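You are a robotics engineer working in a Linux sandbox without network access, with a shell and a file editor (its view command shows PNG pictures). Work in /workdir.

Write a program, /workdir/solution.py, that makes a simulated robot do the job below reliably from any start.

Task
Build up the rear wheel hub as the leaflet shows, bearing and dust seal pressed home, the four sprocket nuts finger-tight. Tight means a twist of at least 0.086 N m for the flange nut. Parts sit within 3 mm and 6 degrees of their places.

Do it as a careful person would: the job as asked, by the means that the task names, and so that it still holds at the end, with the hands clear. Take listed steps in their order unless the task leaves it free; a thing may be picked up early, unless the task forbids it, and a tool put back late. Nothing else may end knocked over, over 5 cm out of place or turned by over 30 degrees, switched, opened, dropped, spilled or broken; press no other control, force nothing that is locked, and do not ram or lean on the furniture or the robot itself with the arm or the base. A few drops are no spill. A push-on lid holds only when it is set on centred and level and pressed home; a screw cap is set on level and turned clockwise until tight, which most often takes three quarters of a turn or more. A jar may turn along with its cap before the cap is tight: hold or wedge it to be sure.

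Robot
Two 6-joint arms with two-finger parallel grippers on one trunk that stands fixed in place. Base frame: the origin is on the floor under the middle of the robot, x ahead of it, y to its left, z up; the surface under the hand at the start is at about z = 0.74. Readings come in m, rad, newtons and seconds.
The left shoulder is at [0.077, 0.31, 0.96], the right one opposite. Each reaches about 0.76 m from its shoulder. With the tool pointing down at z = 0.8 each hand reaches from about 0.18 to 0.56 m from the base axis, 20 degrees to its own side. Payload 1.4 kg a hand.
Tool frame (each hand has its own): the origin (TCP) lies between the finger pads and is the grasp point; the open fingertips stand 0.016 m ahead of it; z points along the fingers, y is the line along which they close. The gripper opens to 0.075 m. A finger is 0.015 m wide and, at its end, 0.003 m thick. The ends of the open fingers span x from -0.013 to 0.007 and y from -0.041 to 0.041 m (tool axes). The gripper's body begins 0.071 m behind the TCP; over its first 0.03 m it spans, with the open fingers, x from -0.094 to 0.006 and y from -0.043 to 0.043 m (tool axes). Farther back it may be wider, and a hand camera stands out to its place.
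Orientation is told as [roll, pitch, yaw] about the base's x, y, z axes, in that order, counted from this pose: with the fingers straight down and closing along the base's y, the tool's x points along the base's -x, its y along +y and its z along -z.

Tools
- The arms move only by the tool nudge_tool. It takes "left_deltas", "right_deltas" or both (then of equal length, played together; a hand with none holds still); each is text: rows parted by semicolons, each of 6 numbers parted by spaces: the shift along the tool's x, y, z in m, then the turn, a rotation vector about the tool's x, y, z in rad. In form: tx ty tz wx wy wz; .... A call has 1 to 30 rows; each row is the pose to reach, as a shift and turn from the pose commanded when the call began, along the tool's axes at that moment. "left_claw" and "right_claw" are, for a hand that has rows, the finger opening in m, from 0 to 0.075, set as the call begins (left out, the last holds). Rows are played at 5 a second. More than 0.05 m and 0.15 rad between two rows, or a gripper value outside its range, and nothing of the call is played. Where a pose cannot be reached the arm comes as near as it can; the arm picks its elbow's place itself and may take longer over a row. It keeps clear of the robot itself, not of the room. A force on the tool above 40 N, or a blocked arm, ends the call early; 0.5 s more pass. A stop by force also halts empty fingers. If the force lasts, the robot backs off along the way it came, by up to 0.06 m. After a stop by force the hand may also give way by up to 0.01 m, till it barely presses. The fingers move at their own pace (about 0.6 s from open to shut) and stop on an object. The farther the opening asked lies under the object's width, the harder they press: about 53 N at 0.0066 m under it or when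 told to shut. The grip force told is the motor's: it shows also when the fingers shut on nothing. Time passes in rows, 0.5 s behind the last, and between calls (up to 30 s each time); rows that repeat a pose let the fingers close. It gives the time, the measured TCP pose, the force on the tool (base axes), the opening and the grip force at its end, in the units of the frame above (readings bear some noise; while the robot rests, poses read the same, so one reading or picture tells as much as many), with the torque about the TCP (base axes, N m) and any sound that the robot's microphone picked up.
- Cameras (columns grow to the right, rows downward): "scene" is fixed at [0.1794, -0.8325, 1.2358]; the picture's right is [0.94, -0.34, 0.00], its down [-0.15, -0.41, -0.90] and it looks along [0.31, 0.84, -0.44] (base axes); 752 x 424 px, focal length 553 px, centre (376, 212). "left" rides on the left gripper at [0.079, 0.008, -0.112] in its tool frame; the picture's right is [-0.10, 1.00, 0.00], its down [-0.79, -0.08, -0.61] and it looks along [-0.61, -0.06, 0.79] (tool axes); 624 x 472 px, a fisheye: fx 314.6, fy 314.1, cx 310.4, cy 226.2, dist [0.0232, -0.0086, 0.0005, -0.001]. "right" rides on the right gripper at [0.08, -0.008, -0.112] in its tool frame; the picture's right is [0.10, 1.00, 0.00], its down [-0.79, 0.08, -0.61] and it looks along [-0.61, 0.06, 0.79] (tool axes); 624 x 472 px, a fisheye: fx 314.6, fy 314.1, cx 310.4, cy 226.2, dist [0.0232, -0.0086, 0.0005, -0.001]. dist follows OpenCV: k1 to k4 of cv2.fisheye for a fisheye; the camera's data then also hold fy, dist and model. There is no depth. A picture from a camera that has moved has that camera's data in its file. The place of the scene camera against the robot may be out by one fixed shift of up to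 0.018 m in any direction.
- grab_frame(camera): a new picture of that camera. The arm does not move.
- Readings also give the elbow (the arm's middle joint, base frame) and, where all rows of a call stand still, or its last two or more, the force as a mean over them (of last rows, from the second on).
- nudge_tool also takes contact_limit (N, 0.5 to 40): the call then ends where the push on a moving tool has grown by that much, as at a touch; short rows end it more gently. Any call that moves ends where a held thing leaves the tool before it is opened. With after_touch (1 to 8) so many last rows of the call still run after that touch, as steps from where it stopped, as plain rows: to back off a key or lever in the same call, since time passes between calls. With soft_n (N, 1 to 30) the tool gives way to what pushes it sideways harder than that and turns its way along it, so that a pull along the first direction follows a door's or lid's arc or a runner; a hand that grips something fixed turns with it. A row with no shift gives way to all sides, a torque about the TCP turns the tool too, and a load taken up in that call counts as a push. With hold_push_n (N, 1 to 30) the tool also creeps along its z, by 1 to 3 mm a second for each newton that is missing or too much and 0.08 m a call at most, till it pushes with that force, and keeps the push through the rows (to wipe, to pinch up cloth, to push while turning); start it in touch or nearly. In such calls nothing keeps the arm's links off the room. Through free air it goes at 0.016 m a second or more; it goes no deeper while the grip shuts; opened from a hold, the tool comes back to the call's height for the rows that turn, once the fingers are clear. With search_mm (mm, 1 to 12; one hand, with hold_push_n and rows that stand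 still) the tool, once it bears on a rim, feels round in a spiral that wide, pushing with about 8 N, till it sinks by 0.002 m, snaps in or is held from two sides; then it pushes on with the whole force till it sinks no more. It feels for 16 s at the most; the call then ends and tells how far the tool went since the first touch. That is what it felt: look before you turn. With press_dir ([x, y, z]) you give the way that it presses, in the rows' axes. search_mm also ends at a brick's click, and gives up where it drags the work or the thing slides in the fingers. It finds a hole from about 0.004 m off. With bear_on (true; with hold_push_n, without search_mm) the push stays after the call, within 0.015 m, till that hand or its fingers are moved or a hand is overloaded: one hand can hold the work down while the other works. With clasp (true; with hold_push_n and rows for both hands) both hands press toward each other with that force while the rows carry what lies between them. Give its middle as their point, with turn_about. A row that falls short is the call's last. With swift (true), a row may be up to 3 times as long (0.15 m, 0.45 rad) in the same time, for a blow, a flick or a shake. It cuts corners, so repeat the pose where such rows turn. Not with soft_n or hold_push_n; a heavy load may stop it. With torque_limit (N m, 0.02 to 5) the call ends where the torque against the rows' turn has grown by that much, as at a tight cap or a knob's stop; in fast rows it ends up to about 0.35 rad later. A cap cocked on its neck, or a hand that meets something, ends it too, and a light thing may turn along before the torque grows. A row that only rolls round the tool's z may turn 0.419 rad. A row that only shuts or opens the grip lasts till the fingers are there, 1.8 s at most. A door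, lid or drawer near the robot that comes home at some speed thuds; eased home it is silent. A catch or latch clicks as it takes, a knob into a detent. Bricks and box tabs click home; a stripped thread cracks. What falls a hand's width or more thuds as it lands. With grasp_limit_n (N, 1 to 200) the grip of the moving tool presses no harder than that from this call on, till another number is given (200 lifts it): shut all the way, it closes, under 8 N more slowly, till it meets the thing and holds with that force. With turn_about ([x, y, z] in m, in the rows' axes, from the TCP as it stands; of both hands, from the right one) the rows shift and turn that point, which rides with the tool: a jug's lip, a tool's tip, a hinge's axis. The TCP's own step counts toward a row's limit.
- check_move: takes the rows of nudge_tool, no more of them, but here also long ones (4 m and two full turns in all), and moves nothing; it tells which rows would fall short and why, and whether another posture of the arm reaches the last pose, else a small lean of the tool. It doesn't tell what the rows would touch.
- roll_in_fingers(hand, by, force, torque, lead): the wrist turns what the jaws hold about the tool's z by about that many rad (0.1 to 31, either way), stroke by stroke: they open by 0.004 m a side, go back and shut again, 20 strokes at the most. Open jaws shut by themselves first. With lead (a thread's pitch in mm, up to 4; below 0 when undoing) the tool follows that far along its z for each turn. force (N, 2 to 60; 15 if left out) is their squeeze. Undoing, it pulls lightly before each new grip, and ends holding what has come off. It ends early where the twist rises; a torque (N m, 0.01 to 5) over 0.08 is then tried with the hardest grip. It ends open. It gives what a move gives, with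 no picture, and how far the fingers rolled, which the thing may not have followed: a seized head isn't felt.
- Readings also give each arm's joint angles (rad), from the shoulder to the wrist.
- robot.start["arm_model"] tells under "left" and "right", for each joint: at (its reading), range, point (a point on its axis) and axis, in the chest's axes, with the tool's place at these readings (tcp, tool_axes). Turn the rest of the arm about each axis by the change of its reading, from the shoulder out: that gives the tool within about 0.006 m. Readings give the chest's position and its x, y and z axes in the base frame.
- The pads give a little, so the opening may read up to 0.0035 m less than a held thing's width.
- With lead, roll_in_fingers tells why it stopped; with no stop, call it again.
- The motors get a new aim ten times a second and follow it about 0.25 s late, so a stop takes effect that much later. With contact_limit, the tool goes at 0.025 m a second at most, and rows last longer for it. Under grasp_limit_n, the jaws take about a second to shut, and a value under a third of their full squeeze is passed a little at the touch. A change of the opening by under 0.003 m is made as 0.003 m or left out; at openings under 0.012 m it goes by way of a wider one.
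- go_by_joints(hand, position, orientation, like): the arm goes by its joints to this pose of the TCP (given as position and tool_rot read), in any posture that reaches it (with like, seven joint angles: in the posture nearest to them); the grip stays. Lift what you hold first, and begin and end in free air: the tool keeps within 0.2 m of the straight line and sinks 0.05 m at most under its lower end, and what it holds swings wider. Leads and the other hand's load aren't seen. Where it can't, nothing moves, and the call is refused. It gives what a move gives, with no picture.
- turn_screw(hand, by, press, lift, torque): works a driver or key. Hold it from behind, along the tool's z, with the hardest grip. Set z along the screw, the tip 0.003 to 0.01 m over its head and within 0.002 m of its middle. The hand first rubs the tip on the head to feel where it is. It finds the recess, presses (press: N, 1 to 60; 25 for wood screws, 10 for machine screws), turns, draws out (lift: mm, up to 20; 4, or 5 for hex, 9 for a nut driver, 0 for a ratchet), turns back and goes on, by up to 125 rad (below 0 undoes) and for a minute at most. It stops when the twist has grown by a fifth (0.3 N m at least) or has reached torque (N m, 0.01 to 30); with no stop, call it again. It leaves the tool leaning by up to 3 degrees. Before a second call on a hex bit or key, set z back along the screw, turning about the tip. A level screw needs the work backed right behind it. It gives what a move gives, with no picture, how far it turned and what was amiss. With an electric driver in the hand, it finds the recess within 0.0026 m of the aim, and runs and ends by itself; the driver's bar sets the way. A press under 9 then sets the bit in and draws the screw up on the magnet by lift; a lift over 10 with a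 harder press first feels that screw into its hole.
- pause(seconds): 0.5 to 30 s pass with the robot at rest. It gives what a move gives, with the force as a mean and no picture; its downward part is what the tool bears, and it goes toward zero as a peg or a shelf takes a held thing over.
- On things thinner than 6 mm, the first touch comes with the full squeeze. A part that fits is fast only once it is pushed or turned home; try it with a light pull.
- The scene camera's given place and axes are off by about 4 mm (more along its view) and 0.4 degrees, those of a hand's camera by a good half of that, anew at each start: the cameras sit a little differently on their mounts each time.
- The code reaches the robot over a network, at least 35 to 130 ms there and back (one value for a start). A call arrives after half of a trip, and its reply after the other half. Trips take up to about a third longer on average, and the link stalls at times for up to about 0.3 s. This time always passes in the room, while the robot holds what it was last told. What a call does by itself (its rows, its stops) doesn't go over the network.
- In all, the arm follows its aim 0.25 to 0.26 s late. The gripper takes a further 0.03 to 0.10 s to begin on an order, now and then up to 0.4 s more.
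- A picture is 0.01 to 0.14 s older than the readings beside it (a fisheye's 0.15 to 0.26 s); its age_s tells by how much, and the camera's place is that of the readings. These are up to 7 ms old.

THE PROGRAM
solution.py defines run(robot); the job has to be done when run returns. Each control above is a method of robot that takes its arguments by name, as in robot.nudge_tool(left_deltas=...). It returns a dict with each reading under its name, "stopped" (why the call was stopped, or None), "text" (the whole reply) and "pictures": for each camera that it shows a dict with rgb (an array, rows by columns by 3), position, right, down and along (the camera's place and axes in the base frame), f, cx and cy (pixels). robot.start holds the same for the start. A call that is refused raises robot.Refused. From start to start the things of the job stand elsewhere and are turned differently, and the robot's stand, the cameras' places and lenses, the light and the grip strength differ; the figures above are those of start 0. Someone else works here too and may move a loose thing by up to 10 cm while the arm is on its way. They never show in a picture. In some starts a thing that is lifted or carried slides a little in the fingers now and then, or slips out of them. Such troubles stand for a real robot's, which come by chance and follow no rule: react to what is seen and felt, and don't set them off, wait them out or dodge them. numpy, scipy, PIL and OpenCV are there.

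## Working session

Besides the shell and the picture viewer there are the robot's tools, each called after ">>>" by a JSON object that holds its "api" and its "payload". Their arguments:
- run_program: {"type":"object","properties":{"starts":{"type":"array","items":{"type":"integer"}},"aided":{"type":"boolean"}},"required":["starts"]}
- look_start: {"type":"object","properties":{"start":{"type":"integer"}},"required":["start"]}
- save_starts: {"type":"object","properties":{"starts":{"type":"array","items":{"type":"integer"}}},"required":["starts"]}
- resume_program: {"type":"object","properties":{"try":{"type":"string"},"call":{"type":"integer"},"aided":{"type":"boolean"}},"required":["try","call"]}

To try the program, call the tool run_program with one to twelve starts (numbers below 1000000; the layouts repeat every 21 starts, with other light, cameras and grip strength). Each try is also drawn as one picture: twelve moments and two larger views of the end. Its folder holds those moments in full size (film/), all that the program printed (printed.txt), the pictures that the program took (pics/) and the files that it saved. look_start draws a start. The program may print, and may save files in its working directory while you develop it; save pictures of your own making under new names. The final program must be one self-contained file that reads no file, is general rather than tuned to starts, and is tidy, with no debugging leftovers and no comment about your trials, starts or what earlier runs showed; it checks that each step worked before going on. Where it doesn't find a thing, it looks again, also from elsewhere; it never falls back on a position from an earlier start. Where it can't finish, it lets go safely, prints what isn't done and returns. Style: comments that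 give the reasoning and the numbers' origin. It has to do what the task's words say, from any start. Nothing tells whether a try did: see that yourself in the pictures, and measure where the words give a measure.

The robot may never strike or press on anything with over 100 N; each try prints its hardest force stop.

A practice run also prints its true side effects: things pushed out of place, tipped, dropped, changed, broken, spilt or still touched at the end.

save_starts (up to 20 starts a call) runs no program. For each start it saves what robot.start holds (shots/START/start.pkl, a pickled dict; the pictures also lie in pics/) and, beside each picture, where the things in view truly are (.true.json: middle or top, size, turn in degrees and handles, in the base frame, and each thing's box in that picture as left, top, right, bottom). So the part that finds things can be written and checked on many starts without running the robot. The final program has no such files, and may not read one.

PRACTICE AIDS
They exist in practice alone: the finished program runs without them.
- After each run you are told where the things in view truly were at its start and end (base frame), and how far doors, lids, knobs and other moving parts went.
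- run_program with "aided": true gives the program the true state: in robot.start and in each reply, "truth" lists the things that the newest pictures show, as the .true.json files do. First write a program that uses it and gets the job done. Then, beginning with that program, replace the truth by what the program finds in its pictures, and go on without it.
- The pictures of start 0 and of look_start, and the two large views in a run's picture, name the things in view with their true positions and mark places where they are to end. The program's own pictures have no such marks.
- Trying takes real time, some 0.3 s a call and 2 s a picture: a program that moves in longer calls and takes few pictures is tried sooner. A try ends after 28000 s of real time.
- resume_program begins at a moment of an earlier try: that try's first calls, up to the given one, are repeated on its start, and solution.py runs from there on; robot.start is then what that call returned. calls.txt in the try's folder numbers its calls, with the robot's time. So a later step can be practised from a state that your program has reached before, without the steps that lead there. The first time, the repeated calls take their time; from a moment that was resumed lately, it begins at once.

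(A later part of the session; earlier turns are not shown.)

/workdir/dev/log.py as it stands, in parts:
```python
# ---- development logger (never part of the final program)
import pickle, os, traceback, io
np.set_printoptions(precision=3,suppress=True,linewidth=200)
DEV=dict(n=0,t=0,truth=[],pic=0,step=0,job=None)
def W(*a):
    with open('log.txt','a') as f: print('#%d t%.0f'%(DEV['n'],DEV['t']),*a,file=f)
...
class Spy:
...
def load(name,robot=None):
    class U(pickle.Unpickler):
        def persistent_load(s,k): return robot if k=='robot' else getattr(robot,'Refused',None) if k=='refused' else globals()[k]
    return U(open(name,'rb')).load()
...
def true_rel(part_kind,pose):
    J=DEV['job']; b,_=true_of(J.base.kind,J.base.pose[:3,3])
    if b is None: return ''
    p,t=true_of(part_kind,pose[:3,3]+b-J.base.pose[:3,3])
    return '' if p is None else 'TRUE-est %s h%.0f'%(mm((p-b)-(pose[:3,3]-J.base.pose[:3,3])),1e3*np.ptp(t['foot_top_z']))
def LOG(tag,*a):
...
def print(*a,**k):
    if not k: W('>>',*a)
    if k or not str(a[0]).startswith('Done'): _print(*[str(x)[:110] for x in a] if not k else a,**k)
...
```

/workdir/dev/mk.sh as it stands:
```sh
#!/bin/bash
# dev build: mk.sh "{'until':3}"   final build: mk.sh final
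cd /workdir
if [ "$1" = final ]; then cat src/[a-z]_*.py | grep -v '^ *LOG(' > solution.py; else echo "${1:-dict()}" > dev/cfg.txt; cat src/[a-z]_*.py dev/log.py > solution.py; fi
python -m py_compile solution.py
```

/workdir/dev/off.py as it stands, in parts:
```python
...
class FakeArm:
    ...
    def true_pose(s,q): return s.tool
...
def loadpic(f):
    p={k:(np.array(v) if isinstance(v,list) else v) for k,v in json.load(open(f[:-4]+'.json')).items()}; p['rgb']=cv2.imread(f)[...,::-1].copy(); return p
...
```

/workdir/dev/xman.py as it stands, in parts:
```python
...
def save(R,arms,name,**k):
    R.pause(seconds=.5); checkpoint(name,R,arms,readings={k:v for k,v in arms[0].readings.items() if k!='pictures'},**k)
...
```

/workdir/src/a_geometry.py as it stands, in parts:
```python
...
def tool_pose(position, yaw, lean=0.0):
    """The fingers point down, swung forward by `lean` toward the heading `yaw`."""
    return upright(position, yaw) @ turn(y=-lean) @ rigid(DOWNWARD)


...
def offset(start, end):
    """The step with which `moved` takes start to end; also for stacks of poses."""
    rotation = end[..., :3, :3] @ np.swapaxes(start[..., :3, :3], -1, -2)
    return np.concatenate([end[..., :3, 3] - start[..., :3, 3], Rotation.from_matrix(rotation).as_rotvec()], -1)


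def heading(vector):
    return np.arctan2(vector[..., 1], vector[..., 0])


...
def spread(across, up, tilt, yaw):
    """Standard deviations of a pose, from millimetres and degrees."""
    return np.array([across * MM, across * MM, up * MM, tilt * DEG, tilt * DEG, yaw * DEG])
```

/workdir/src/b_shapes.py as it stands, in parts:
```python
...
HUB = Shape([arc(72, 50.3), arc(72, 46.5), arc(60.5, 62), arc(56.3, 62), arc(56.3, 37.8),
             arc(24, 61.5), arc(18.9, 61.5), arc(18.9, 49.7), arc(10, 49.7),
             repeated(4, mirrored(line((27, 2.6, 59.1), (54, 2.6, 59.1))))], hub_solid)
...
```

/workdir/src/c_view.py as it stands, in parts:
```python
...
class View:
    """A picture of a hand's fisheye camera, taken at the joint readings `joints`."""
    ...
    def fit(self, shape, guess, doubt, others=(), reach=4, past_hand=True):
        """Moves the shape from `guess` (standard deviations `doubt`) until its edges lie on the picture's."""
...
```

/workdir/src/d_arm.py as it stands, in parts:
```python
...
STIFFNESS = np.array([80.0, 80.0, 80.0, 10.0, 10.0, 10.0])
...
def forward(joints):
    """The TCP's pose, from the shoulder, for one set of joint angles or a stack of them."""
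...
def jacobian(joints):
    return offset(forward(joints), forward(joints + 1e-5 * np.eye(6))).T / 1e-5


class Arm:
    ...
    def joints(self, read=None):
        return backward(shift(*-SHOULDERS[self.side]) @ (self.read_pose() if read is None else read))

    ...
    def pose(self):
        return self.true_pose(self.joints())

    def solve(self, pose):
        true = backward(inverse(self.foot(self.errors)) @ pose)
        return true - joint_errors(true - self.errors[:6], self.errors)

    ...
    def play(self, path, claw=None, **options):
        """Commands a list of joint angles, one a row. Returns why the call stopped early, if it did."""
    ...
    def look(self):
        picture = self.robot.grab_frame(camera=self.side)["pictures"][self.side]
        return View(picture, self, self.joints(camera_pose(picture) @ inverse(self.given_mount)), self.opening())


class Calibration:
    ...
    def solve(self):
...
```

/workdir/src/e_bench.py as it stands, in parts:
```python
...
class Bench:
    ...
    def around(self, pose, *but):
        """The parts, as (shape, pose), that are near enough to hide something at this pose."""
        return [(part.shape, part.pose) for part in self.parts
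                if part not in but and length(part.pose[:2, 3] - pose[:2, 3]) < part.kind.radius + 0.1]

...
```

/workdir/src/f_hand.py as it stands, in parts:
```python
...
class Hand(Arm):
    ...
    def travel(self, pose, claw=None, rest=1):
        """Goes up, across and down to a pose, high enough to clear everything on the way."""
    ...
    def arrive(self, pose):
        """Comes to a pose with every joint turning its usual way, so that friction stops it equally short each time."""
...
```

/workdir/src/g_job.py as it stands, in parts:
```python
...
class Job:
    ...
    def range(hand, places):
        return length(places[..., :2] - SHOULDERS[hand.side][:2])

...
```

>>> {"api": "run_program", "payload": {"starts": [19,1,0], "aided": true}}

```text
start 19: the program ran to its end; ended at 1070 s after 621 calls; force stops 2, the hardest at 40 N; side effects: none; picture: runs/030_start19/film.png
truly, at the start (base frame, m): rear wheel hub middle [0.407, -0.015, 0.771], turned 0.0 degrees; black distance tube middle [0.483, 0.241, 0.757], turned -138.0 degrees; rubber damper middle [0.397, 0.28, 0.751], turned -27.0 degrees; rubber damper middle [0.742, 0.263, 0.751], turned 23.0 degrees; rubber damper middle [0.539, 0.121, 0.751], turned 96.0 degrees; rubber damper middle [0.543, -0.009, 0.751], turned 16.0 degrees; sprocket carrier middle [0.417, -0.23, 0.761], turned -71.0 degrees; chain sprocket middle [0.603, -0.225, 0.752], turned -70.0 degrees; silver axle collar middle [0.608, 0.148, 0.751], turned 170.0 degrees; wheel bearing middle [0.433, 0.13, 0.746], turned 49.0 degrees; green dust seal middle [0.652, -0.017, 0.744], turned -64.0 degrees; flange nut middle [0.408, -0.356, 0.746], turned 152.0 degrees; flange nut middle [0.471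, -0.443, 0.746], turned 110.0 degrees; flange nut middle [0.591, -0.387, 0.746], turned 75.0 degrees; flange nut middle [0.405, -0.43, 0.746], turned 59.0 degrees
truly, at the end (base frame, m): rear wheel hub middle [0.392, -0.022, 0.771], turned 0.0 degrees; black distance tube middle [0.392, -0.022, 0.772], turned -137.0 degrees; sprocket carrier middle [0.391, -0.022, 0.806], turned -91.0 degrees; chain sprocket middle [0.391, -0.022, 0.813], turned -91.0 degrees; silver axle collar middle [0.608, 0.148, 0.751], turned 170.0 degrees; wheel bearing middle [0.392, -0.022, 0.796], turned 61.0 degrees; green dust seal middle [0.652, -0.017, 0.744], turned -64.0 degrees; flange nut middle [0.424, 0.009, 0.83], turned -130.0 degrees; flange nut middle [0.36, 0.01, 0.83], turned -164.0 degrees; flange nut middle [0.422, -0.055, 0.822], turned 54.0 degrees; flange nut middle [0.359, -0.054, 0.83], turned -171.0 degrees; rear hub leaflet middle [0.795, -0.016, 0.873], turned -91.0 degrees
Setback: the grip on the damper is 28.0 mm wide
Setback: the damper isn't where it was
Setback: the grip on the damper is 31.8 mm wide
Setback: the damper isn't where it was
Setback: stopped in row 1 (right hand): the force on the tool passed its limit at 40 N (the readings are from after the
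Setback: row 1 steps farther than a row can; nothing moved
Setback: row 1 steps farther than a row can; nothing moved
Setback: row 1 steps farther than a row can; nothing moved
Traceback (most recent call last):
  File "solution.py", line 1696, in run
    while left and job.persevere(left[0][1]):
                   ~~~~~~~~~~~~~^^^^^^^^^^^^
  File "solution.py", line 1572, in persevere
    step()
    ~~~~^^
  File "solution.py", line 1497, in fit_nut
    stud = CROSSWISE[sum(part.fitted for part in self.bench.all(NUTS))]
           ~~~~~~~~~^^^^^^^^^^^^^^^^^^^^^^^^^^^^^^^^^^^^^^^^^^^^^^^^^^^
IndexError: list index out of range

Not done: nut 2 t=1070

start 1: the program ran to its end; ended at 1536 s after 1047 calls; force stops 0; side effects: none; picture: runs/030_start1/film.png
truly, at the start (base frame, m): rear wheel hub middle [0.521, 0.034, 0.771], turned -78.0 degrees; black distance tube middle [0.593, 0.425, 0.757], turned -112.0 degrees; rubber damper middle [0.681, 0.281, 0.751], turned 113.0 degrees; rubber damper middle [0.461, 0.378, 0.751], turned -100.0 degrees; rubber damper middle [0.574, 0.218, 0.751], turned -31.0 degrees; rubber damper middle [0.379, 0.303, 0.751], turned 126.0 degrees; sprocket carrier middle [0.553, -0.446, 0.761], turned -38.0 degrees; chain sprocket middle [0.572, -0.225, 0.752], turned -65.0 degrees; wheel bearing middle [0.345, -0.14, 0.746], turned 74.0 degrees; green dust seal middle [0.385, 0.142, 0.744], turned -129.0 degrees; flange nut middle [0.422, -0.252, 0.746], turned -15.0 degrees; flange nut middle [0.411, -0.344, 0.746], turned -28.0 degrees; flange nut middle [0.393, -0.145, 0.746], turned 106.0 degrees; flange nut middle [0.367, -0.293, 0.746], turned 66.0 degrees
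truly, at the end (base frame, m): rear wheel hub middle [0.393, -0.028, 0.771], turned -79.0 degrees; rubber damper middle [0.425, -0.049, 0.789], turned -34.0 degrees; rubber damper middle [0.372, -0.059, 0.789], turned -124.0 degrees; rubber damper middle [0.413, 0.004, 0.789], turned 57.0 degrees; rubber damper middle [0.362, -0.008, 0.789], turned 147.0 degrees; sprocket carrier middle [0.553, -0.446, 0.761], turned -38.0 degrees; chain sprocket middle [0.572, -0.225, 0.752], turned -65.0 degrees; silver axle collar middle [0.569, 0.126, 0.751], turned 55.0 degrees; wheel bearing middle [0.393, -0.028, 0.796], turned 179.0 degrees; green dust seal middle [0.374, 0.156, 0.744], turned -110.0 degrees; flange nut middle [0.422, -0.252, 0.746], turned -15.0 degrees; flange nut middle [0.411, -0.344, 0.746], turned -28.0 degrees; flange nut middle [0.393, -0.145, 0.746], turned 106.0 degrees; flange nut middle [0.367, -0.293, 0.746], turned 66.0 degrees
Setback: the bearing doesn't go in
Setback: the damper doesn't sit right
Setback: the damper doesn't go in
Setback: the damper doesn't sit right
Setback: no damper is to be found
Setback: the collar isn't where it was
Setback: no way to bring the damper
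Setback: no way to bring the damper
Setback: no way to bring the damper
Setback: no way to bring the damper
Not done: damper 3 t=1536

start 0: the program ran to its end; ended at 846 s after 628 calls; force stops 2, the hardest at 40 N; side effects: none; picture: runs/030_start0/film.png
truly, at the start (base frame, m): rear wheel hub middle [0.508, -0.075, 0.771], turned -90.0 degrees; black distance tube middle [0.596, 0.179, 0.757], turned 103.0 degrees; rubber damper middle [0.36, -0.022, 0.751], turned 45.0 degrees; rubber damper middle [0.44, 0.303, 0.751], turned -37.0 degrees; rubber damper middle [0.588, 0.266, 0.751], turned -96.0 degrees; rubber damper middle [0.492, 0.192, 0.751], turned 77.0 degrees; sprocket carrier middle [0.383, -0.255, 0.761], turned -160.0 degrees; chain sprocket middle [0.574, -0.279, 0.752], turned -68.0 degrees; silver axle collar middle [0.619, -0.077, 0.751], turned 1.0 degrees; wheel bearing middle [0.407, 0.089, 0.746], turned 108.0 degrees; green dust seal middle [0.534, 0.118, 0.744], turned -27.0 degrees; flange nut middle [0.623, -0.032, 0.746], turned 98.0 degrees; flange nut middle [0.401, -0.134, 0.746], turned 1.0 degrees; flange nut middle [0.663, -0.138, 0.746], turned 136.0 degrees; flange nut middle [0.443, -0.374, 0.746], turned -75.0 degrees
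truly, at the end (base frame, m): rear wheel hub middle [0.372, -0.021, 0.771], turned -90.0 degrees; rubber damper middle [0.399, 0.006, 0.789], turned 45.0 degrees; rubber damper middle [0.44, 0.303, 0.751], turned -37.0 degrees; rubber damper middle [0.588, 0.266, 0.751], turned -96.0 degrees; rubber damper middle [0.422, 0.174, 0.751], turned 20.0 degrees; sprocket carrier middle [0.383, -0.255, 0.761], turned -160.0 degrees; chain sprocket middle [0.574, -0.279, 0.752], turned -68.0 degrees; silver axle collar middle [0.619, -0.077, 0.751], turned 1.0 degrees; wheel bearing middle [0.372, -0.021, 0.796], turned 24.0 degrees; green dust seal middle [0.534, 0.118, 0.744], turned -27.0 degrees; flange nut middle [0.623, -0.032, 0.746], turned 98.0 degrees; flange nut middle [0.401, -0.134, 0.746], turned 1.0 degrees; flange nut middle [0.663, -0.138, 0.746], turned 136.0 degrees; flange nut middle [0.443, -0.374, 0.746], turned -75.0 degrees
Setback: the damper doesn't sit right
Setback: the damper doesn't go in
Setback: stopped in row 6 (left hand): the force on the tool passed its limit at 40 N (the readings are from after the 
Setback: stopped in row 4 (left hand): the force on the tool passed its limit at 40 N (the readings are from after the 
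Setback: the damper doesn't go in
Setback: the damper doesn't go in
Setback: the damper doesn't go in
Not done: damper 1 t=846
```

```bash
cd /workdir; sed -n '/CHECKPOINT 4/,/CHECKPOINT 10/p' runs/030_start19/log.txt | cut -c1-130 | sed 's/TRUE-est/T/'
```

```text
#145 t246 CHECKPOINT 4
#146 t247 fetch damper left lean 0.00 cost 0.05 [392.8 275.5] -> [356.0 -55.4]
#154 t258 miss [-0.3 0.4 -1.4 -0.0 0.2 -0.1]
#156 t260 miss [0.4 0.4 -0.8 0.1 -0.0 -0.0]
#158 t262 grip w28.5 m 0.74 off [0.3 1.2 -0.6 1.2 -0.0 0.2]
#162 t270 gauge [0.5 0.8 76.3 -0.4 -0.3 -0.1] m 0.68 0.72 w28.5 T [-0.6 1.1 2.6] h22
#164 t273 gauge [-1.3 -1.3 61.9 -0.9 0.5 0.2] m 0.62 0.70 w28.5 T [-0.1 1.0 2.0] h23
#166 t275 gauge [-0.3 1.6 66.0 0.8 0.1 0.1] m 0.73 0.71 w28.5 T [-0.6 0.9 1.9] h23
#168 t277 gauge [0.5 1.5 70.7 1.0 -0.5 0.2] m 0.72 0.72 w28.5 T [0.1 1.4 2.2] h22
#170 t280 gauge [-0.5 -2.0 60.2 -0.7 0.1 -0.3] m 0.74 0.71 w28.5 T [-0.3 1.2 1.6] h24
#172 t282 gauge [-0.2 0.3 63.5 -0.3 1.1 0.0] m 0.65 0.72 w28.5 T [-0.5 1.0 1.4] h24
#175 t286 gauge [0.3 1.8 48.7 0.1 -0.6 0.4] m 0.73 0.70 w28.5 T [-0.1 1.5 2.2] h23
#178 t288 height damper 1.9 tilt 1.4 m 0.68 T [1.6 -0.7 -1.9] h22
#184 t299 press 3 False [-0.4 -1.7 -1.7 -0.4 -0.1 -0.1]
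#185 t300 press 6 False [-2.3 -1.8 -2.6 -0.4 0.4 -0.0]
#188 t303 height damper -0.4 tilt 1.5 m 0.77 T [0.9 -1.1 0.4] h22
#188 t303 >> Done: damper 1
#188 t303 CHECKPOINT 5
#189 t304 fetch damper left lean 0.07 cost 0.14 [534.4 114.3] -> [409.6 -3.9]
#193 t312 sight damper m 0.80 moved [-2.5 2.8 -1.6 0.0 0.0 -0.2] z -1.6
#193 t312 sight damper m 0.84 moved [-1.4 1.9 -2.1 0.0 0.0 -0.5] z -2.1
#193 t312 sight collar m 0.64 moved [-0.7 3.4 -0.3 0.0 0.0 0.0] z -0.3
#197 t317 miss [0.8 -0.5 0.1 -0.1 -0.1 -0.2]
#199 t319 grip w28.5 m 0.77 off [-0.2 -1.2 0.2 -2.7 0.7 -1.2]
#203 t326 gauge [-1.2 -0.2 69.9 0.8 0.2 -0.3] m 0.72 0.76 w28.5 T [-1.1 0.9 0.1] h27
#205 t328 gauge [0.4 -0.9 67.7 -0.3 -0.1 -0.1] m 0.75 0.76 w28.5 T [-1.9 1.3 0.3] h26
#207 t330 gauge [-0.3 -1.0 68.0 -0.5 0.3 -0.3] m 0.74 0.76 w28.5 T [-1.4 1.8 0.0] h26
#209 t333 gauge [0.9 -0.7 65.9 0.1 0.3 0.1] m 0.72 0.75 w28.5 T [-1.2 0.8 0.1] h26
#211 t335 gauge [1.5 2.6 63.5 0.3 -0.1 0.2] m 0.82 0.75 w28.5 T [-1.2 1.0 -0.5] h27
#213 t337 gauge [-0.5 0.3 66.9 -0.4 0.6 -0.8] m 0.74 0.76 w28.5 T [-1.3 1.1 0.0] h26
#216 t341 gauge [-0.2 -2.6 52.8 -1.7 0.7 -1.6] m 0.73 0.73 w28.5 T [-1.7 2.0 0.2] h25
#219 t344 height damper 1.2 tilt 2.2 m 0.82 T [-0.1 -0.5 -1.1] h22
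#219 t344 >> Done: damper 2
#219 t344 CHECKPOINT 6
#220 t345 ferry damper right lean 0.28 cost 0.57 [534.2 -14.6] -> [380.0 160.0]
#225 t360 sight damper m 0.78 moved [3.9 0.7 -0.5 0.0 0.0 0.4] z -0.5
#229 t364 miss [0.0 -0.8 -0.3 0.0 -0.0 0.0]
#230 t367 >> Setback: the grip on the damper is 28.0 mm wide
#232 t370 ferry damper right lean 0.28 cost 0.57 [538.2 -14.1] -> [380.0 160.0]
#235 t376 sight damper m 0.22 moved [0.0 0.0 -0.9 0.0 0.0 0.0] z -0.9
#235 t376 >> Setback: the damper isn't where it was
#236 t377 ferry damper left lean 0.84 cost 1.23 [742.1 254.5] -> [500.0 300.0]
#240 t390 sight damper m 0.73 moved [-0.4 0.6 2.5 0.0 0.0 -0.9] z 2.5
#242 t392 sight damper m 0.71 moved [-0.1 -0.2 3.7 0.0 0.0 -0.2] z 3.7
#244 t394 sight damper m 0.45 moved [10.8 -1.6 0.1 0.0 0.0 -3.1] z 0.1
#244 t394 miss [11.1 -0.3 -4.1 -0.1 0.1 -3.1]
#246 t396 sight damper m 0.45 moved [0.3 -0.9 0.9 0.0 0.0 0.3] z 0.9
#246 t396 miss [-0.7 -0.9 0.3 0.0 0.1 0.8]
#247 t399 >> Setback: the grip on the damper is 31.8 mm wide
#249 t402 ferry damper left lean 0.91 cost 1.31 [752.7 252.3] -> [500.0 300.0]
#253 t408 sight damper m 0.26 moved [0.0 0.0 0.9 0.0 0.0 0.0] z 0.9
#253 t408 >> Setback: the damper isn't where it was
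#258 t420 find damper [ 0.538 -0.014] ['damper']
#258 t420 ferry damper right lean 0.35 cost 0.68 [550.2 -2.6] -> [380.0 160.0]
#265 t430 miss [-0.0 -0.3 -1.9 -0.0 0.2 0.1]
#267 t432 miss [0.1 0.9 1.2 -0.0 -0.3 0.1]
#269 t434 grip w29.7 m 0.70 off [2.2 1.1 1.3 -0.4 0.1 -2.8]
#278 t450 fetch damper left lean 0.00 cost 0.10 [380.6 159.2] -> [356.6 -1.3]
#282 t461 sight damper m 0.84 moved [1.0 -2.3 -0.8 0.0 0.0 0.4] z -0.8
#284 t463 sight damper m 0.79 moved [-1.2 0.4 -2.2 0.0 0.0 0.2] z -2.2
#286 t466 miss [0.8 -1.4 1.5 -0.3 -0.1 0.0]
#288 t468 miss [-1.5 2.2 0.1 0.2 0.2 -0.2]
#290 t470 miss [0.7 -0.5 0.3 0.0 -0.2 -0.0]
#292 t472 grip w28.5 m 0.54 off [0.1 -0.8 0.0 -0.1 0.2 -1.8]
#296 t480 gauge [1.3 -1.5 73.9 -0.2 -0.2 0.2] m 0.67 0.77 w28.5 T [-1.4 -1.1 2.0] h23
#298 t482 gauge [-0.8 -0.2 66.8 0.2 0.7 -0.3] m 0.60 0.77 w28.5 T [-2.1 -0.4 1.0] h23
#300 t485 gauge [1.7 0.2 65.6 -0.1 -1.0 -0.2] m 0.59 0.75 w28.5 T [-0.7 -1.2 2.4] h23
#302 t487 gauge [0.3 -1.7 64.9 -1.5 -0.6 1.3] m 0.56 0.75 w28.5 T [-1.1 -1.6 2.2] h23
#304 t489   held m 0.56 slid [-1.0 0.8 -0.3 2.1 2.7 -0.4]
#304 t489 gauge [1.5 0.4 65.1 0.8 -3.2 -0.4] m 0.56 0.76 w28.5 T [-0.8 -1.9 2.0] h24
#306 t492 gauge [-1.3 -0.8 67.7 -1.7 2.0 1.3] m 0.55 0.76 w28.5 T [-1.6 -1.8 1.4] h25
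#308 t494   held m 0.53 slid [-0.7 0.4 -0.3 0.9 2.2 -0.8]
#308 t494 gauge [1.4 -0.3 64.5 1.3 -2.2 -1.0] m 0.53 0.76 w28.5 T [-0.3 -2.3 0.5] h27
#311 t498 gauge [1.4 -3.5 50.1 -0.5 -0.9 1.6] m 0.64 0.74 w28.5 T [-1.7 -2.5 -0.1] h28
#314 t501 height damper 0.0 tilt 0.4 m 0.66 T [0.2 -0.7 -0.0] h22
#314 t501 >> Done: damper 3
#314 t501 CHECKPOINT 7
#318 t508 find damper [0.4  0.48] []
#318 t508 ferry damper left lean 0.84 cost 1.45 [735.6 258.1] -> [480.0 220.0]
#321 t515 sight damper m 0.78 moved [2.2 2.1 2.7 0.0 0.0 0.2] z 2.7
#323 t517 sight damper m 0.71 moved [-0.9 0.4 3.6 0.0 0.0 -0.3] z 3.6
#325 t519 sight damper m 0.44 moved [11.8 -1.3 -0.1 0.0 0.0 -3.3] z -0.1
#325 t519 miss [12.3 -0.2 -2.1 0.2 -0.1 -3.1]
#327 t522 sight damper m 0.52 moved [-1.1 -1.4 -0.2 0.0 0.0 -1.5] z -0.2
#327 t522 miss [-1.9 0.2 -1.8 -0.1 0.3 -1.7]
#329 t524 sight damper m 0.50 moved [4.3 -1.6 0.3 0.0 0.0 -1.8] z 0.3
#329 t524 miss [4.6 -1.5 0.9 -0.2 0.0 -1.6]
#331 t526 sight damper m 0.45 moved [-3.5 0.2 0.0 0.0 0.0 1.9] z 0.0
#331 t526 miss [-2.6 -1.1 2.2 0.3 -0.7 1.9]
#333 t528 grip w31.5 m 0.42 off [-1.0 1.8 2.7 -0.7 1.1 3.6]
#337 t536   held m 0.49 slid [-0.3 0.2 0.3 0.0 -1.2 2.1]
#342 t544 fetch damper left lean 0.00 cost 0.16 [479.3 219.7] -> [407.5 -56.8]
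#346 t552 sight damper m 0.85 moved [-7.7 -13.0 -0.4 0.0 0.0 2.8] z -0.4
#350 t557 miss [2.3 -0.6 2.1 -0.1 -0.4 -0.1]
#352 t559 miss [-1.0 1.0 0.2 0.1 -0.1 -0.4]
#354 t561 grip w28.5 m 0.67 off [1.1 0.5 -0.1 0.9 -0.3 0.4]
#358 t570 gauge [-1.1 -1.3 75.2 0.6 0.2 -0.2] m 0.64 0.77 w28.5 T [-0.4 -1.1 1.7] h24
#360 t572 gauge [-1.2 -0.6 64.6 0.1 -0.1 -0.2] m 0.66 0.78 w28.5 T [-0.8 -1.5 1.4] h24
#362 t575 gauge [-0.8 0.2 62.2 -0.3 0.2 -0.0] m 0.64 0.78 w28.5 T [-0.5 -0.8 0.7] h25
#364 t577 gauge [-0.6 -0.2 64.9 -0.8 0.2 0.4] m 0.58 0.77 w28.5 T [0.6 -1.4 1.0] h25
#367 t581   held m 0.58 slid [-1.0 -2.3 3.1 -3.7 0.8 -0.5]
#367 t581 gauge [-0.0 -0.9 54.5 -3.7 -2.2 0.0] m 0.58 0.77 w28.5 T [0.8 1.8 -2.4] h27
#370 t584 height damper 0.7 tilt 1.2 m 0.72 T [0.7 0.4 -0.8] h22
#370 t584 >> Done: damper 4
#370 t584 CHECKPOINT 8
#371 t585 fetch carrier right lean 0.00 cost 0.05 [403.4 -237.9] -> [381.9 -29.4]
#380 t600 miss [0.2 -0.3 -1.2 -0.0 -0.0 -0.1]
#382 t602 miss [-0.7 0.3 -0.7 -0.3 0.2 0.3]
#384 t604 grip w51.5 m 0.83 off [-0.7 -0.4 -0.7 -0.6 0.2 0.6]
#388 t612 gauge [1.9 2.5 74.0 -0.0 -0.0 0.4] m 0.78 0.80 w51.5 T [0.5 -0.0 -1.1] h42
#390 t614 gauge [-0.3 1.8 65.9 0.3 -0.1 0.1] m 0.77 0.78 w51.5 T [0.4 -0.5 -0.9] h42
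#392 t616 gauge [0.4 0.0 66.8 0.2 0.1 -0.4] m 0.76 0.80 w51.5 T [0.8 0.2 -0.8] h41
#395 t620 gauge [-0.1 -0.4 45.5 -0.0 -0.3 -0.3] m 0.78 0.73 w51.5 T [-0.2 0.4 -0.5] h41
#398 t623 height carrier 0.2 tilt 0.6 m 0.74 T [0.5 0.2 -0.7] h41
#398 t623 >> Done: carrier
#398 t623 CHECKPOINT 9
#399 t624 fetch sprocket right lean 0.00 cost 0.31 [591.8 -235.9] -> [381.9 -30.3]
#403 t631 sight sprocket m 0.86 moved [4.2 0.8 -0.1 0.1 -0.2 -0.2] z 10.9
#407 t636 miss [-0.2 0.9 -0.9 0.2 0.0 0.2]
#409 t638 grip w47.5 m 0.86 off [0.1 0.1 -2.5 -0.0 -0.0 0.2]
#413 t646 gauge [0.0 3.7 52.4 0.5 0.4 0.7] m 0.84 0.73 w47.5 T [1.7 -0.3 -2.5] h9
#415 t649 gauge [2.6 2.2 44.9 0.5 -0.7 -0.9] m 0.82 0.72 w47.5 T [0.7 0.3 -2.9] h11
#417 t651 gauge [0.7 -0.7 47.5 -0.1 -0.1 1.1] m 0.82 0.74 w47.5 T [0.8 0.2 -2.5] h10
#419 t653 gauge [0.5 0.2 49.7 0.5 -0.0 0.2] m 0.83 0.74 w47.5 T [1.9 0.2 -2.7] h9
#421 t656 gauge [1.0 0.4 44.2 1.0 0.4 -0.7] m 0.81 0.75 w47.5 T [1.5 -0.6 -1.2] h8
#423 t658 gauge [-0.5 -0.2 45.9 -1.1 -0.1 -0.1] m 0.79 0.72 w47.5 T [1.0 -0.2 -1.9] h8
#426 t661 gauge [-0.9 -0.2 35.1 -0.2 -0.2 0.0] m 0.73 0.77 w47.5 T [0.2 -0.7 -1.1] h8
#429 t664 height sprocket 0.4 tilt 0.4 m 0.80 T [0.2 -0.4 0.3] h6
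#429 t664 >> Done: sprocket
#429 t664 CHECKPOINT 10
```

```bash
cd /workdir/dev; cat > t6.py <<'E'
from off import *
np.set_printoptions(precision=1)
for r in sys.argv[1:]:
    A=np.loadtxt(f'/workdir/runs/{r}/arrive.txt'); n,side,w=A[:,:3].T; q,e,trim,run=[A[:,3+6*k:9+6*k] for k in range(4)]; lag=(e+trim)*1e3
    for s in (0,1):
        m=side==s
        if m.any(): print(r,s,m.sum(),'lag mean',lag[m].mean(0),'sd',lag[m].std(0),'err sd',(e[m]*1e3).std(0))
A=np.loadtxt(f'/workdir/runs/{sys.argv[1]}/arrive.txt')
for a in A[(A[:,0]>140)&(A[:,0]<215)]: print(int(a[0]),'lag',(a[9:15]+a[15:21])*1e3,'run',(a[21:27]*1e3).round())
E
python t6.py 030_start19 030_start1 030_start0
```

```text
030_start19 0 58 lag mean [ 3.   2.6  3.8 -1.3  7.6  4.2] sd [1.5 6.9 9.7 9.2 4.4 2.7] err sd [ 2.2  7.5 13.  10.4  5.4  3.2]
030_start19 1 86 lag mean [ 2.4  7.7 -7.5  2.5  6.   2.5] sd [1.7 5.3 9.3 6.9 2.5 3.3] err sd [1.7 5.5 9.7 7.  3.3 3.6]
030_start1 1 239 lag mean [ 3.2  3.6  0.9 -2.9  5.1  4.4] sd [1.4 4.5 5.5 4.7 2.4 2.5] err sd [1.5 4.8 6.6 5.7 3.  3.1]
030_start0 0 4 lag mean [ 3.4 -2.9  9.9 -7.9  5.1  4.3] sd [ 1.6  2.5 10.6  7.8  2.2  2. ] err sd [2.3 3.1 8.3 7.4 3.6 3.2]
030_start0 1 136 lag mean [  3.8  12.4   1.4 -11.9   4.6   4.4] sd [ 4.3 14.8 10.7 23.3 11.3  3. ] err sd [ 2.8 10.6  9.5 17.   5.7  3.3]
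149 lag [ 2.5  4.9  1.9 -1.8  4.7  1.4] run [ 16.  25.  20. -46.  35.  15.]
151 lag [-1.2  0.2  0.1 -2.3  2.3 -3.2] run [ 16.  29.  14. -44.  35.  16.]
153 lag [ 0.8  7.4 -2.4 -1.4  2.5  2.9] run [ 16.  31.  11. -43.  35.  16.]
155 lag [ 3.   9.2 -2.3 -4.2  2.7  5.4] run [ 16.  31.  11. -43.  35.  16.]
161 lag [ 4.4  8.8 -1.3 -3.4  7.5  5.4] run [ 11.   3.  40. -44.  35.  20.]
163 lag [ 3.6  1.7 -3.7 -3.2  6.9  3.8] run [ 11.   6.  35. -41.  35.  20.]
165 lag [ 2.6 -3.6  8.8 -8.4  6.9  5.8] run [ 11.   6.  35. -41.  35.  20.]
167 lag [ 2.9  8.4  6.1 -8.6  6.2  4.6] run [ 11.   6.  35. -41.  35.  20.]
169 lag [  4.    6.1 -14.1   5.2   9.8   3.5] run [ 11.   6.  35. -41.  35.  20.]
171 lag [  2.6   1.9 -12.    5.2   5.9   4.9] run [ 11.   6.  35. -41.  35.  20.]
181 lag [ 5.  11.8 -9.   1.8  8.9  2.1] run [ 12.  11.  22. -34.  35.  20.]
182 lag [ 3.8  5.8 -3.9 -0.5  5.2  4. ] run [ 12.  11.  22. -34.  35.  20.]
192 lag [  1.    8.1 -21.9  12.7   2.3   4. ] run [ 11.  -4.  59. -56.  35.  20.]
194 lag [ 4.  10.9 -7.7  2.5  5.9  2.3] run [ 11.  14.  23. -38.  35.  20.]
196 lag [  3.8  11.  -10.2   0.4   7.6   7.9] run [ 11.  17.  17. -35.  35.  20.]
202 lag [ 5.5 -2.6 -3.6 -0.3 11.2 10.1] run [ 11.   5.  39. -45.  35.  20.]
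204 lag [ 5.2  0.8 -0.6 -3.7 11.3  8.8] run [ 11.   8.  34. -43.  35.  20.]
206 lag [ 4.4  4.7  0.2 -2.9  6.   5.1] run [ 11.   8.  35. -43.  35.  20.]
208 lag [ 3.  -0.6  8.8 -7.2  6.7  4.6] run [ 11.   7.  35. -44.  35.  20.]
210 lag [  1.9   4.1 -10.2   2.3   9.2   4.9] run [ 11.   7.  35. -43.  35.  20.]
212 lag [  2.7   7.3 -10.2   0.5   9.1   3.4] run [ 11.   7.  35. -43.  35.  20.]
```

```bash
cd /workdir; cat >> dev/log.py <<'E'
_run=run
def run(robot):
    cfg=eval(open('/workdir/dev/cfg.txt').read())
    if not cfg.get('exp'): return _run(robot)
    R=Spy(robot)
    if cfg.get('resume'): S=load(cfg['resume'],R); job=S['job']; DEV.update(n=S['n'],step=S['step']); job.refusal=R.Refused
    else: job=Job(R)
    DEV['job']=job; g=dict(globals(),job=job,R=R); exec(open('/workdir/dev/'+cfg['exp']).read(),g)
E
cat > dev/y1.py <<'E'
h=job.hands[0]; np.set_printoptions(precision=1)
P=tool_pose((.38,0.0,.86),heading(np.array([.32,-.3])))
h.travel(P,.03); q=h.solve(P); W('q',q*57.3)
def rep(tag):
    r=h.readings; j=h.joints(); tau=jacobian(j).T@np.r_[r['left_force'],r['left_wrist_torque']]
    W(tag,'lag',(h.aim-j)*1e3,'viaF',-tau/STIFFNESS*1e3,'err',(offset(h.true_pose(h.aim),h.pose())[:3]*1e3))
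run=np.array([11,6,35,-41,35,20])*1e-3
for k in range(7):
    h.play([q-run*l for l in (1,1,.65,.35,.15,0,0)]); rep('A')
for k in range(3):
    h.play([q]*6); rep('still')
for j in (2,1):
    for s in list(range(1,9))+list(range(7,-4,-1)):
        a=q.copy(); a[j]+=s*.003; h.play([a]*2); W('J',j+1,s*3,((h.joints()-q)*1e3))
E
dev/mk.sh "dict(exp='y1.py',resume='/workdir/runs/030_start19/ck04.pkl')"
```

```text
(no output)
```

>>> {"api": "resume_program", "payload": {"try": "030_start19", "call": 145, "aided": true}}

```text
start 19: the program ran to its end; ended at 308 s after 50 calls; force stops 0; side effects: none; picture: runs/031_start19/film.png
truly, at the start (base frame, m): rear wheel hub middle [0.407, -0.015, 0.771], turned 0.0 degrees; black distance tube middle [0.483, 0.241, 0.757], turned -138.0 degrees; rubber damper middle [0.397, 0.28, 0.751], turned -27.0 degrees; rubber damper middle [0.742, 0.263, 0.751], turned 23.0 degrees; rubber damper middle [0.539, 0.121, 0.751], turned 96.0 degrees; rubber damper middle [0.543, -0.009, 0.751], turned 16.0 degrees; sprocket carrier middle [0.417, -0.23, 0.761], turned -71.0 degrees; chain sprocket middle [0.603, -0.225, 0.752], turned -70.0 degrees; silver axle collar middle [0.608, 0.148, 0.751], turned 170.0 degrees; wheel bearing middle [0.433, 0.13, 0.746], turned 49.0 degrees; green dust seal middle [0.652, -0.017, 0.744], turned -64.0 degrees; flange nut middle [0.408, -0.356, 0.746], turned 152.0 degrees; flange nut middle [0.471, -0.443, 0.746], turned 110.0 degrees; flange nut middle [0.591, -0.387, 0.746], turned 75.0 degrees; flange nut middle [0.405, -0.43, 0.746], turned 59.0 degrees
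truly, at the end (base frame, m): rear wheel hub middle [0.392, -0.024, 0.771], turned 0.0 degrees; black distance tube middle [0.392, -0.024, 0.772], turned -136.0 degrees; rubber damper middle [0.397, 0.28, 0.751], turned -27.0 degrees; rubber damper middle [0.742, 0.263, 0.751], turned 23.0 degrees; rubber damper middle [0.539, 0.121, 0.751], turned 96.0 degrees; rubber damper middle [0.543, -0.009, 0.751], turned 16.0 degrees; sprocket carrier middle [0.417, -0.23, 0.761], turned -71.0 degrees; chain sprocket middle [0.603, -0.225, 0.752], turned -70.0 degrees; silver axle collar middle [0.608, 0.148, 0.751], turned 170.0 degrees; wheel bearing middle [0.392, -0.024, 0.796], turned 62.0 degrees; green dust seal middle [0.652, -0.017, 0.744], turned -64.0 degrees; flange nut middle [0.408, -0.356, 0.746], turned 152.0 degrees; flange nut middle [0.471, -0.443, 0.746], turned 110.0 degrees; flange nut middle [0.591, -0.387, 0.746], turned 75.0 degrees; flange nut middle [0.405, -0.43, 0.746], turned 59.0 degrees; rear hub leaflet middle [0.795, -0.016, 0.873], turned -91.0 degrees
```

```bash
cd /workdir; cut -d' ' -f3- runs/031_start19/log.txt | sed 's/  */ /g'; tail -3 runs/031_start19/calls.txt | cut -c1-300
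```

```text
q [-42. 54.6 51.7 73.7 0.3 1.4]
A lag [ 4.4 8.2 -10.5 6.3 8.6 8.4] viaF [ 6.9 -0.5 2.2 24.2 -15.1 5.4] err [-0.9 -0.4 1. ]
A lag [ 2.3 6.3 -5.9 3.4 3.6 1.3] viaF [-0.9 1.8 3.3 22.8 6.3 -0.8] err [-0.4 -0.3 1.3]
A lag [ 1.1 7.7 -19.4 9.6 5.7 0.1] viaF [ -0.8 -2.6 -5.2 -36.9 8.9 -0.5] err [-1. 1.6 -1.2]
A lag [ 2.3 11.1 -13.2 3. 3.7 1.3] viaF [ 2.7 -10.6 -18.6 -122.5 -3. 3.8] err [-1.5 0.7 1.8]
A lag [ 4.1 9. -6.9 -0.2 7.7 7.1] viaF [ 1. 6.2 5.2 15.2 -2.2 0.7] err [-1.3 -0.1 2.4]
A lag [ 3.6 10.2 -16.5 8.3 7.6 4.7] viaF [ 7.1 -2.2 -6. -43. -13.5 10.3] err [-1.2 0.4 0.5]
A lag [ 2.5 5.5 0.9 -6.5 5.7 1.5] viaF [-0.3 6.8 4.6 6.4 3.3 4.1] err [-0.8 0.3 2.8]
still lag [ 2.5 5.5 0.5 -6.1 5.7 1.5] viaF [-0.7 2.9 2.4 5.9 0. -0.6] err [-0.8 0.3 2.7]
still lag [ 2.3 5.9 -0.2 -5.8 5.7 1.4] viaF [ 2.8 1.7 1.8 6.2 -12.9 9.9] err [-0.8 0.4 2.7]
still lag [ 2.3 5.9 -0.6 -5.4 5.7 1.4] viaF [-2. 4.9 3. 1.2 8.2 2.8] err [-0.8 0.4 2.6]
J 3 3 [-2.4 -6.9 7.6 -0.6 -5.7 -1.5]
J 3 6 [-0.9 -5.8 17. -3. -0.9 -1. ]
J 3 9 [ -1.3 -9.9 29.8 -13.7 -1.8 -0.4]
J 3 12 [ -2.9 -8.1 26.7 -10.5 -3.9 -1.9]
J 3 15 [-2.4 -4.1 16.3 0.9 -4. -1.5]
J 3 18 [-3.4 -3.3 17.1 1.3 -4. -2.5]
J 3 21 [-2.8 -6.9 39.4 -8.4 -4.2 -1.8]
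J 3 24 [-3.6 -2.6 25.5 1.2 -4.3 -0.7]
J 3 21 [-3. -2.3 19.8 0.6 -4.1 -2. ]
J 3 18 [-3.1 -1.6 18.8 -0.1 -4.1 -2.2]
J 3 15 [-1.2 -3.7 17.1 -2.3 -4. -0.2]
J 3 12 [-1. -2.4 9.8 0.7 -3.9 0. ]
J 3 9 [-2.4 -2. 8.9 2.2 -3.9 -1.4]
J 3 6 [-2.9 -1. 5.7 1.4 -3.8 -1.9]
J 3 3 [-3.7 -0.4 8.5 -4.9 -3.8 -2.7]
J 3 0 [-2.8 -0.3 7.9 -4.5 -3.8 -1.9]
J 3 -3 [-2.7 0.1 7.1 -4.1 -3.8 -1.7]
J 3 -6 [-2.8 -1.3 1.7 -4.3 -4.6 -1.9]
J 3 -9 [ -1. -0.2 -14. -0.7 -3.3 -1.1]
J 2 3 [ -3. -1.4 11.5 -11. -3.7 -2. ]
J 2 6 [-1.1 7.1 -3.8 2.8 -3.8 -0.2]
J 2 9 [-2. 7.6 -0.5 0.9 -3.9 -1. ]
J 2 12 [-1.2 8.3 5.8 -4. -3.9 -0.3]
J 2 15 [-1.9 10.5 7.9 -3.2 -4. -0.9]
J 2 18 [-3.2 10.1 11.3 -9.2 -5. -0.2]
J 2 21 [-3.2 16.2 3.3 -3.4 -4.1 -0.2]
J 2 24 [-3.5 16.3 10.3 -6.5 -4.2 -0.6]
J 2 21 [-2.7 17.4 4.3 -3.6 -4.1 0.2]
J 2 18 [-4. 19.3 -6.8 1.6 -5. -1.1]
J 2 15 [-3.8 18.1 -0.8 -2.2 -4. -0.8]
J 2 12 [-2.6 17.7 -1.6 -1. -4. -1.6]
J 2 9 [-2.5 12.7 10.1 -7.6 -4. -1.5]
J 2 6 [-2.4 11.2 5.3 -6.3 -3.9 -1.5]
J 2 3 [-2.2 12.2 -7.3 1.2 -3.8 -1.3]
J 2 0 [-1.7 3.9 6.9 -4.7 -3.8 -0.7]
J 2 -3 [-1.6 2.9 6.8 -3.6 -3.8 -0.7]
J 2 -6 [ 1.7 -4.7 6.9 -5.8 3.4 0.7]
J 2 -9 [-1.2 -6. 11.8 -8.6 -0.6 -0.3]
193 306.0 s nudge_tool
194 307.0 s nudge_tool
195 308.1 s nudge_tool
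```

```bash
cd /workdir; cat > dev/y1.py <<'E'
h=job.hands[0]; np.set_printoptions(precision=1)
P=tool_pose((.38,0.0,.86),heading(np.array([.32,-.3])))
h.travel(P,.03); q=h.solve(P); W('q',np.round(q*1e3),np.round(np.array(h.readings['left_joint angles'])*1e3))
rows=[]
def rep(tag):
    r=h.readings; j=h.joints(); v=h.look(); rows.append(np.r_[h.aim,j,v.joints,r['left_joint angles']])
run=np.array([11,6,35,-41,35,20])*1e-3
for k in range(8):
    h.play([q-run*l for l in (1,1,.65,.35,.15,0,0)]); rep('A')
for j in (2,1):
    for s in list(range(1,9))+list(range(7,-4,-1)):
        a=q.copy(); a[j]+=s*.003; h.play([a]*2); rep('J')
np.save('rows.npy',rows); W(h.readings['text'])
E
dev/mk.sh "dict(exp='y1.py',resume='/workdir/runs/030_start19/ck04.pkl')"
```

```text
(no output)
```

>>> {"api": "resume_program", "payload": {"try": "030_start19", "call": 145}}

```text
start 19: the program ran to its end; ended at 311 s after 94 calls; force stops 0; side effects: none; picture: runs/032_start19/film.png
truly, at the start (base frame, m): rear wheel hub middle [0.407, -0.015, 0.771], turned 0.0 degrees; black distance tube middle [0.483, 0.241, 0.757], turned -138.0 degrees; rubber damper middle [0.397, 0.28, 0.751], turned -27.0 degrees; rubber damper middle [0.742, 0.263, 0.751], turned 23.0 degrees; rubber damper middle [0.539, 0.121, 0.751], turned 96.0 degrees; rubber damper middle [0.543, -0.009, 0.751], turned 16.0 degrees; sprocket carrier middle [0.417, -0.23, 0.761], turned -71.0 degrees; chain sprocket middle [0.603, -0.225, 0.752], turned -70.0 degrees; silver axle collar middle [0.608, 0.148, 0.751], turned 170.0 degrees; wheel bearing middle [0.433, 0.13, 0.746], turned 49.0 degrees; green dust seal middle [0.652, -0.017, 0.744], turned -64.0 degrees; flange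 nut middle [0.408, -0.356, 0.746], turned 152.0 degrees; flange nut middle [0.471, -0.443, 0.746], turned 110.0 degrees; flange nut middle [0.591, -0.387, 0.746], turned 75.0 degrees; flange nut middle [0.405, -0.43, 0.746], turned 59.0 degrees
truly, at the end (base frame, m): rear wheel hub middle [0.392, -0.024, 0.771], turned 0.0 degrees; black distance tube middle [0.392, -0.024, 0.772], turned -136.0 degrees; rubber damper middle [0.397, 0.28, 0.751], turned -27.0 degrees; rubber damper middle [0.742, 0.263, 0.751], turned 23.0 degrees; rubber damper middle [0.539, 0.121, 0.751], turned 96.0 degrees; rubber damper middle [0.543, -0.009, 0.751], turned 16.0 degrees; sprocket carrier middle [0.417, -0.23, 0.761], turned -71.0 degrees; chain sprocket middle [0.603, -0.225, 0.752], turned -70.0 degrees; silver axle collar middle [0.608, 0.148, 0.751], turned 170.0 degrees; wheel bearing middle [0.392, -0.024, 0.796], turned 62.0 degrees; green dust seal middle [0.652, -0.017, 0.744], turned -64.0 degrees; flange nut middle [0.408, -0.356, 0.746], turned 152.0 degrees; flange nut middle [0.471, -0.443, 0.746], turned 110.0 degrees; flange nut middle [0.591, -0.387, 0.746], turned 75.0 degrees; flange nut middle [0.405, -0.43, 0.746], turned 59.0 degrees; rear hub leaflet middle [0.795, -0.016, 0.873], turned -91.0 degrees
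```

```bash
cd /workdir/dev; head -1 ../runs/032_start19/log.txt; cat > t6.py <<'E'
from off import *
np.set_printoptions(precision=1)
A=np.load('/workdir/runs/032_start19/rows.npy'); aim,j,vj,r=A[:,:6],A[:,6:12],A[:,12:18],A[:,18:]
r=r[:,[0,1,3,4,5,6]]; print(((r-j)*1e3).mean(0),((r+j)*1e3).mean(0))
r=r.copy(); r[:,4]=np.pi/2-r[:,4] if abs((np.pi/2-r[:,4]-j[:,4]).mean())<abs((r[:,4]-np.pi/2-j[:,4]).mean()) else r[:,4]-np.pi/2
print('pose-joints',(offset(forward(r),forward(j))*1e3).mean(0),(offset(forward(r),forward(j))*1e3).std(0))
print('cam-joints',(offset(forward(r),forward(vj))*1e3).mean(0),(offset(forward(r),forward(vj))*1e3).std(0))
print('cam-pose',(offset(forward(j),forward(vj))*1e3).mean(0),(offset(forward(j),forward(vj))*1e3).std(0))
for a,b in zip(aim[:36],r): print(' '.join('%3.0f'%x for x in (a-aim[0])[1:3]*1e3),'|',' '.join('%3.0f'%x for x in (b-aim[0])*1e3))
E
python t6.py
```

```text
#147 t249 q [-733.  953.  902. 1286.    6.   25.] [ 730.  958.    0.  916. 1276. 1557.  -24.]
[1471.4   -0.    -0.1    0.2 1567.2  -45.5] [   0.3 1907.6 1823.9 2564.1 1571.3    0.3]
pose-joints [   -0.3  -591.4    -0.1    -0.9    -0.1 -1516.9] [0.5 2.6 0.2 1.2 1.3 4.2]
cam-joints [   -0.   -591.5    -0.3    -1.6     1.1 -1516.8] [0.6 2.6 0.3 0.9 1.7 4.1]
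cam-pose [ 0.3 -0.1 -0.2  0.3  1.3  0.1] [0.3 0.2 0.3 1.  1.  0.7]
  0   0 | 1470  -7  11  -5  -8 -46
  0   0 | 1470  -7   9  -3  -9 -42
  0   0 | 1470  -7  11  -3  -9 -48
  0   0 | 1470  -7  -3   7  -6 -44
  0   0 | 1470  -9  11  -5  -6 -42
  0   0 | 1470  -9   6   2  -6 -48
  0   0 | 1470  -9  13  -1  -8 -48
  0   0 | 1470 -12  14  -5  -6 -44
  0   3 | 1468 -12  30 -15  -6 -44
  0   6 | 1468 -12  30 -14  -2 -44
  0   9 | 1468 -12  30 -14  -2 -44
  0  12 | 1468  -5  14  -1  -2 -46
  0  15 | 1468  -5  20  -3  -2 -46
  0  18 | 1468  -4  32  -7  -4 -48
  0  21 | 1471  -5  33  -8  -4 -46
  0  24 | 1468  -5  33  -8  -4 -48
  0  21 | 1470  -5  32  -8  -4 -48
  0  18 | 1470  -5  25  -5  -4 -48
  0  15 | 1468  -4  20  -3  -4 -48
  0  12 | 1466  -4  16  -7  -4 -48
  0   9 | 1468  -2  14  -3  -4 -48
  0   6 | 1468  -0   4   0  -4 -48
  0   3 | 1468  -2  13  -7  -4 -49
  0   0 | 1468  -2   9  -5  -4 -49
  0  -3 | 1468  -0  -7   0  -2 -49
  0  -6 | 1470  -0  -8   2  -4 -49
  0  -9 | 1468  -0  -8  -1  -4 -48
  3   0 | 1468   2   6  -5  -4 -49
  6   0 | 1468   2   7  -8  -2 -49
  9   0 | 1470   9  -5   2  -2 -49
 12   0 | 1468   9   2  -3  -4 -49
 15   0 | 1468   9  14  -8  -2 -49
 18   0 | 1468   9  13  -8  -4 -49
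 21   0 | 1470  17  -1   0  -4 -49
 24   0 | 1470  16   6  -5  -4 -49
 21   0 | 1468  17   6  -3  -4 -49
```

```bash
cd /workdir/dev; cat >> off.py <<'E'
_x=open('/workdir/dev/log.py').read(); exec(_x[_x.index('import pickle'):_x.index('def LOG')]); 
class NoRobot:
    class Refused(Exception): pass
def kload(f):
    K=load(f,NoRobot); v=K['view']; v.image=cv2.GaussianBlur(v.rgb.astype(np.float32),(0,0),.6); return K
E
cat > t6.py <<'E'
from off import *
np.set_printoptions(precision=1)
A=np.load('/workdir/runs/032_start19/rows.npy'); aim,j,vj=A[:,:6],A[:,6:12],A[:,12:18]
J=load('/workdir/runs/030_start19/ck04.pkl',NoRobot)['job']; h=J.hands[0]; fs=[f for f in sorted(glob.glob('/workdir/runs/032_start19/pics/*left.png'))][-len(A):]
out=[]
for k,f in enumerate(fs):
    v=View(loadpic(f),h,j[k],.03); fit=v.fit(HUB,J.base.pose,spread(3,3,.01,.01),J.bench.around(J.base.pose,J.base),reach=5)
    seen=v.tool[:3,3]-(fit.pose[:3,3]-J.base.pose[:3,3]); a=h.true_pose(aim[k])[:3,3]
    out.append(np.r_[v.tool[:3,3]-a,seen-a]*1e3)
out=np.array(out); print(out[:24]); d=np.diff(out[8:],axis=0); print(d.std(0),(d[:,:3]-d[:,3:]).std(0))
E
python t6.py
```

```text
[[-1.   0.4  0.4 -0.  -1.3  2.5]
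 [-1.1 -0.   0.9 -0.8 -1.   2.9]
 [-0.8  0.8  0.8 -0.7 -0.3  2.7]
 [-1.1 -0.4  3.9 -0.5 -1.2  6.1]
 [-1.9 -0.1  1.1 -1.6 -0.9  2.9]
 [-1.6 -0.1  2.7 -1.2 -0.9  4.9]
 [-1.4  1.   1.4 -1.1  0.3  3.1]
 [-1.3  0.6  1.4 -0.7 -0.1  3.3]
 [-1.7  1.5 -1.3 -1.5  0.5  0.5]
 [-1.6  0.8 -0.6 -1.3 -0.3  1.1]
 [-1.1  0.3 -0.  -0.7 -0.9  1.7]
 [-0.5 -0.4  1.1  0.2 -1.4  3.2]
 [-0.5 -0.4  0.6  0.  -1.2  2.8]
 [-1.1  1.3 -1.4 -0.5 -0.7  0.8]
 [-2.2 -0.5 -1.3 -0.2 -0.8  0.8]
 [-0.2 -0.8 -0.2  0.4 -1.5  1.8]
 [-1.2 -0.4 -0.8 -0.1 -0.9  1.2]
 [-0.6 -0.5  0.6  0.5 -1.4  2.3]
 [-0.6 -0.3  0.4  0.3 -1.2  2.4]
 [ 0.8 -0.4  0.4  0.8 -1.7  2.4]
 [-0.9  0.5 -0.8 -0.1 -0.7  1.1]
 [ 0.3 -0.6  0.7  0.5 -1.4  2.7]
 [-0.7  0.6 -1.3 -0.5 -0.3  0.4]
 [-1.3  0.8 -1.8 -0.5 -0.2  0.2]]
[0.8 0.7 1.1 0.6 0.6 1.1] [0.6 0.4 0.2]
```

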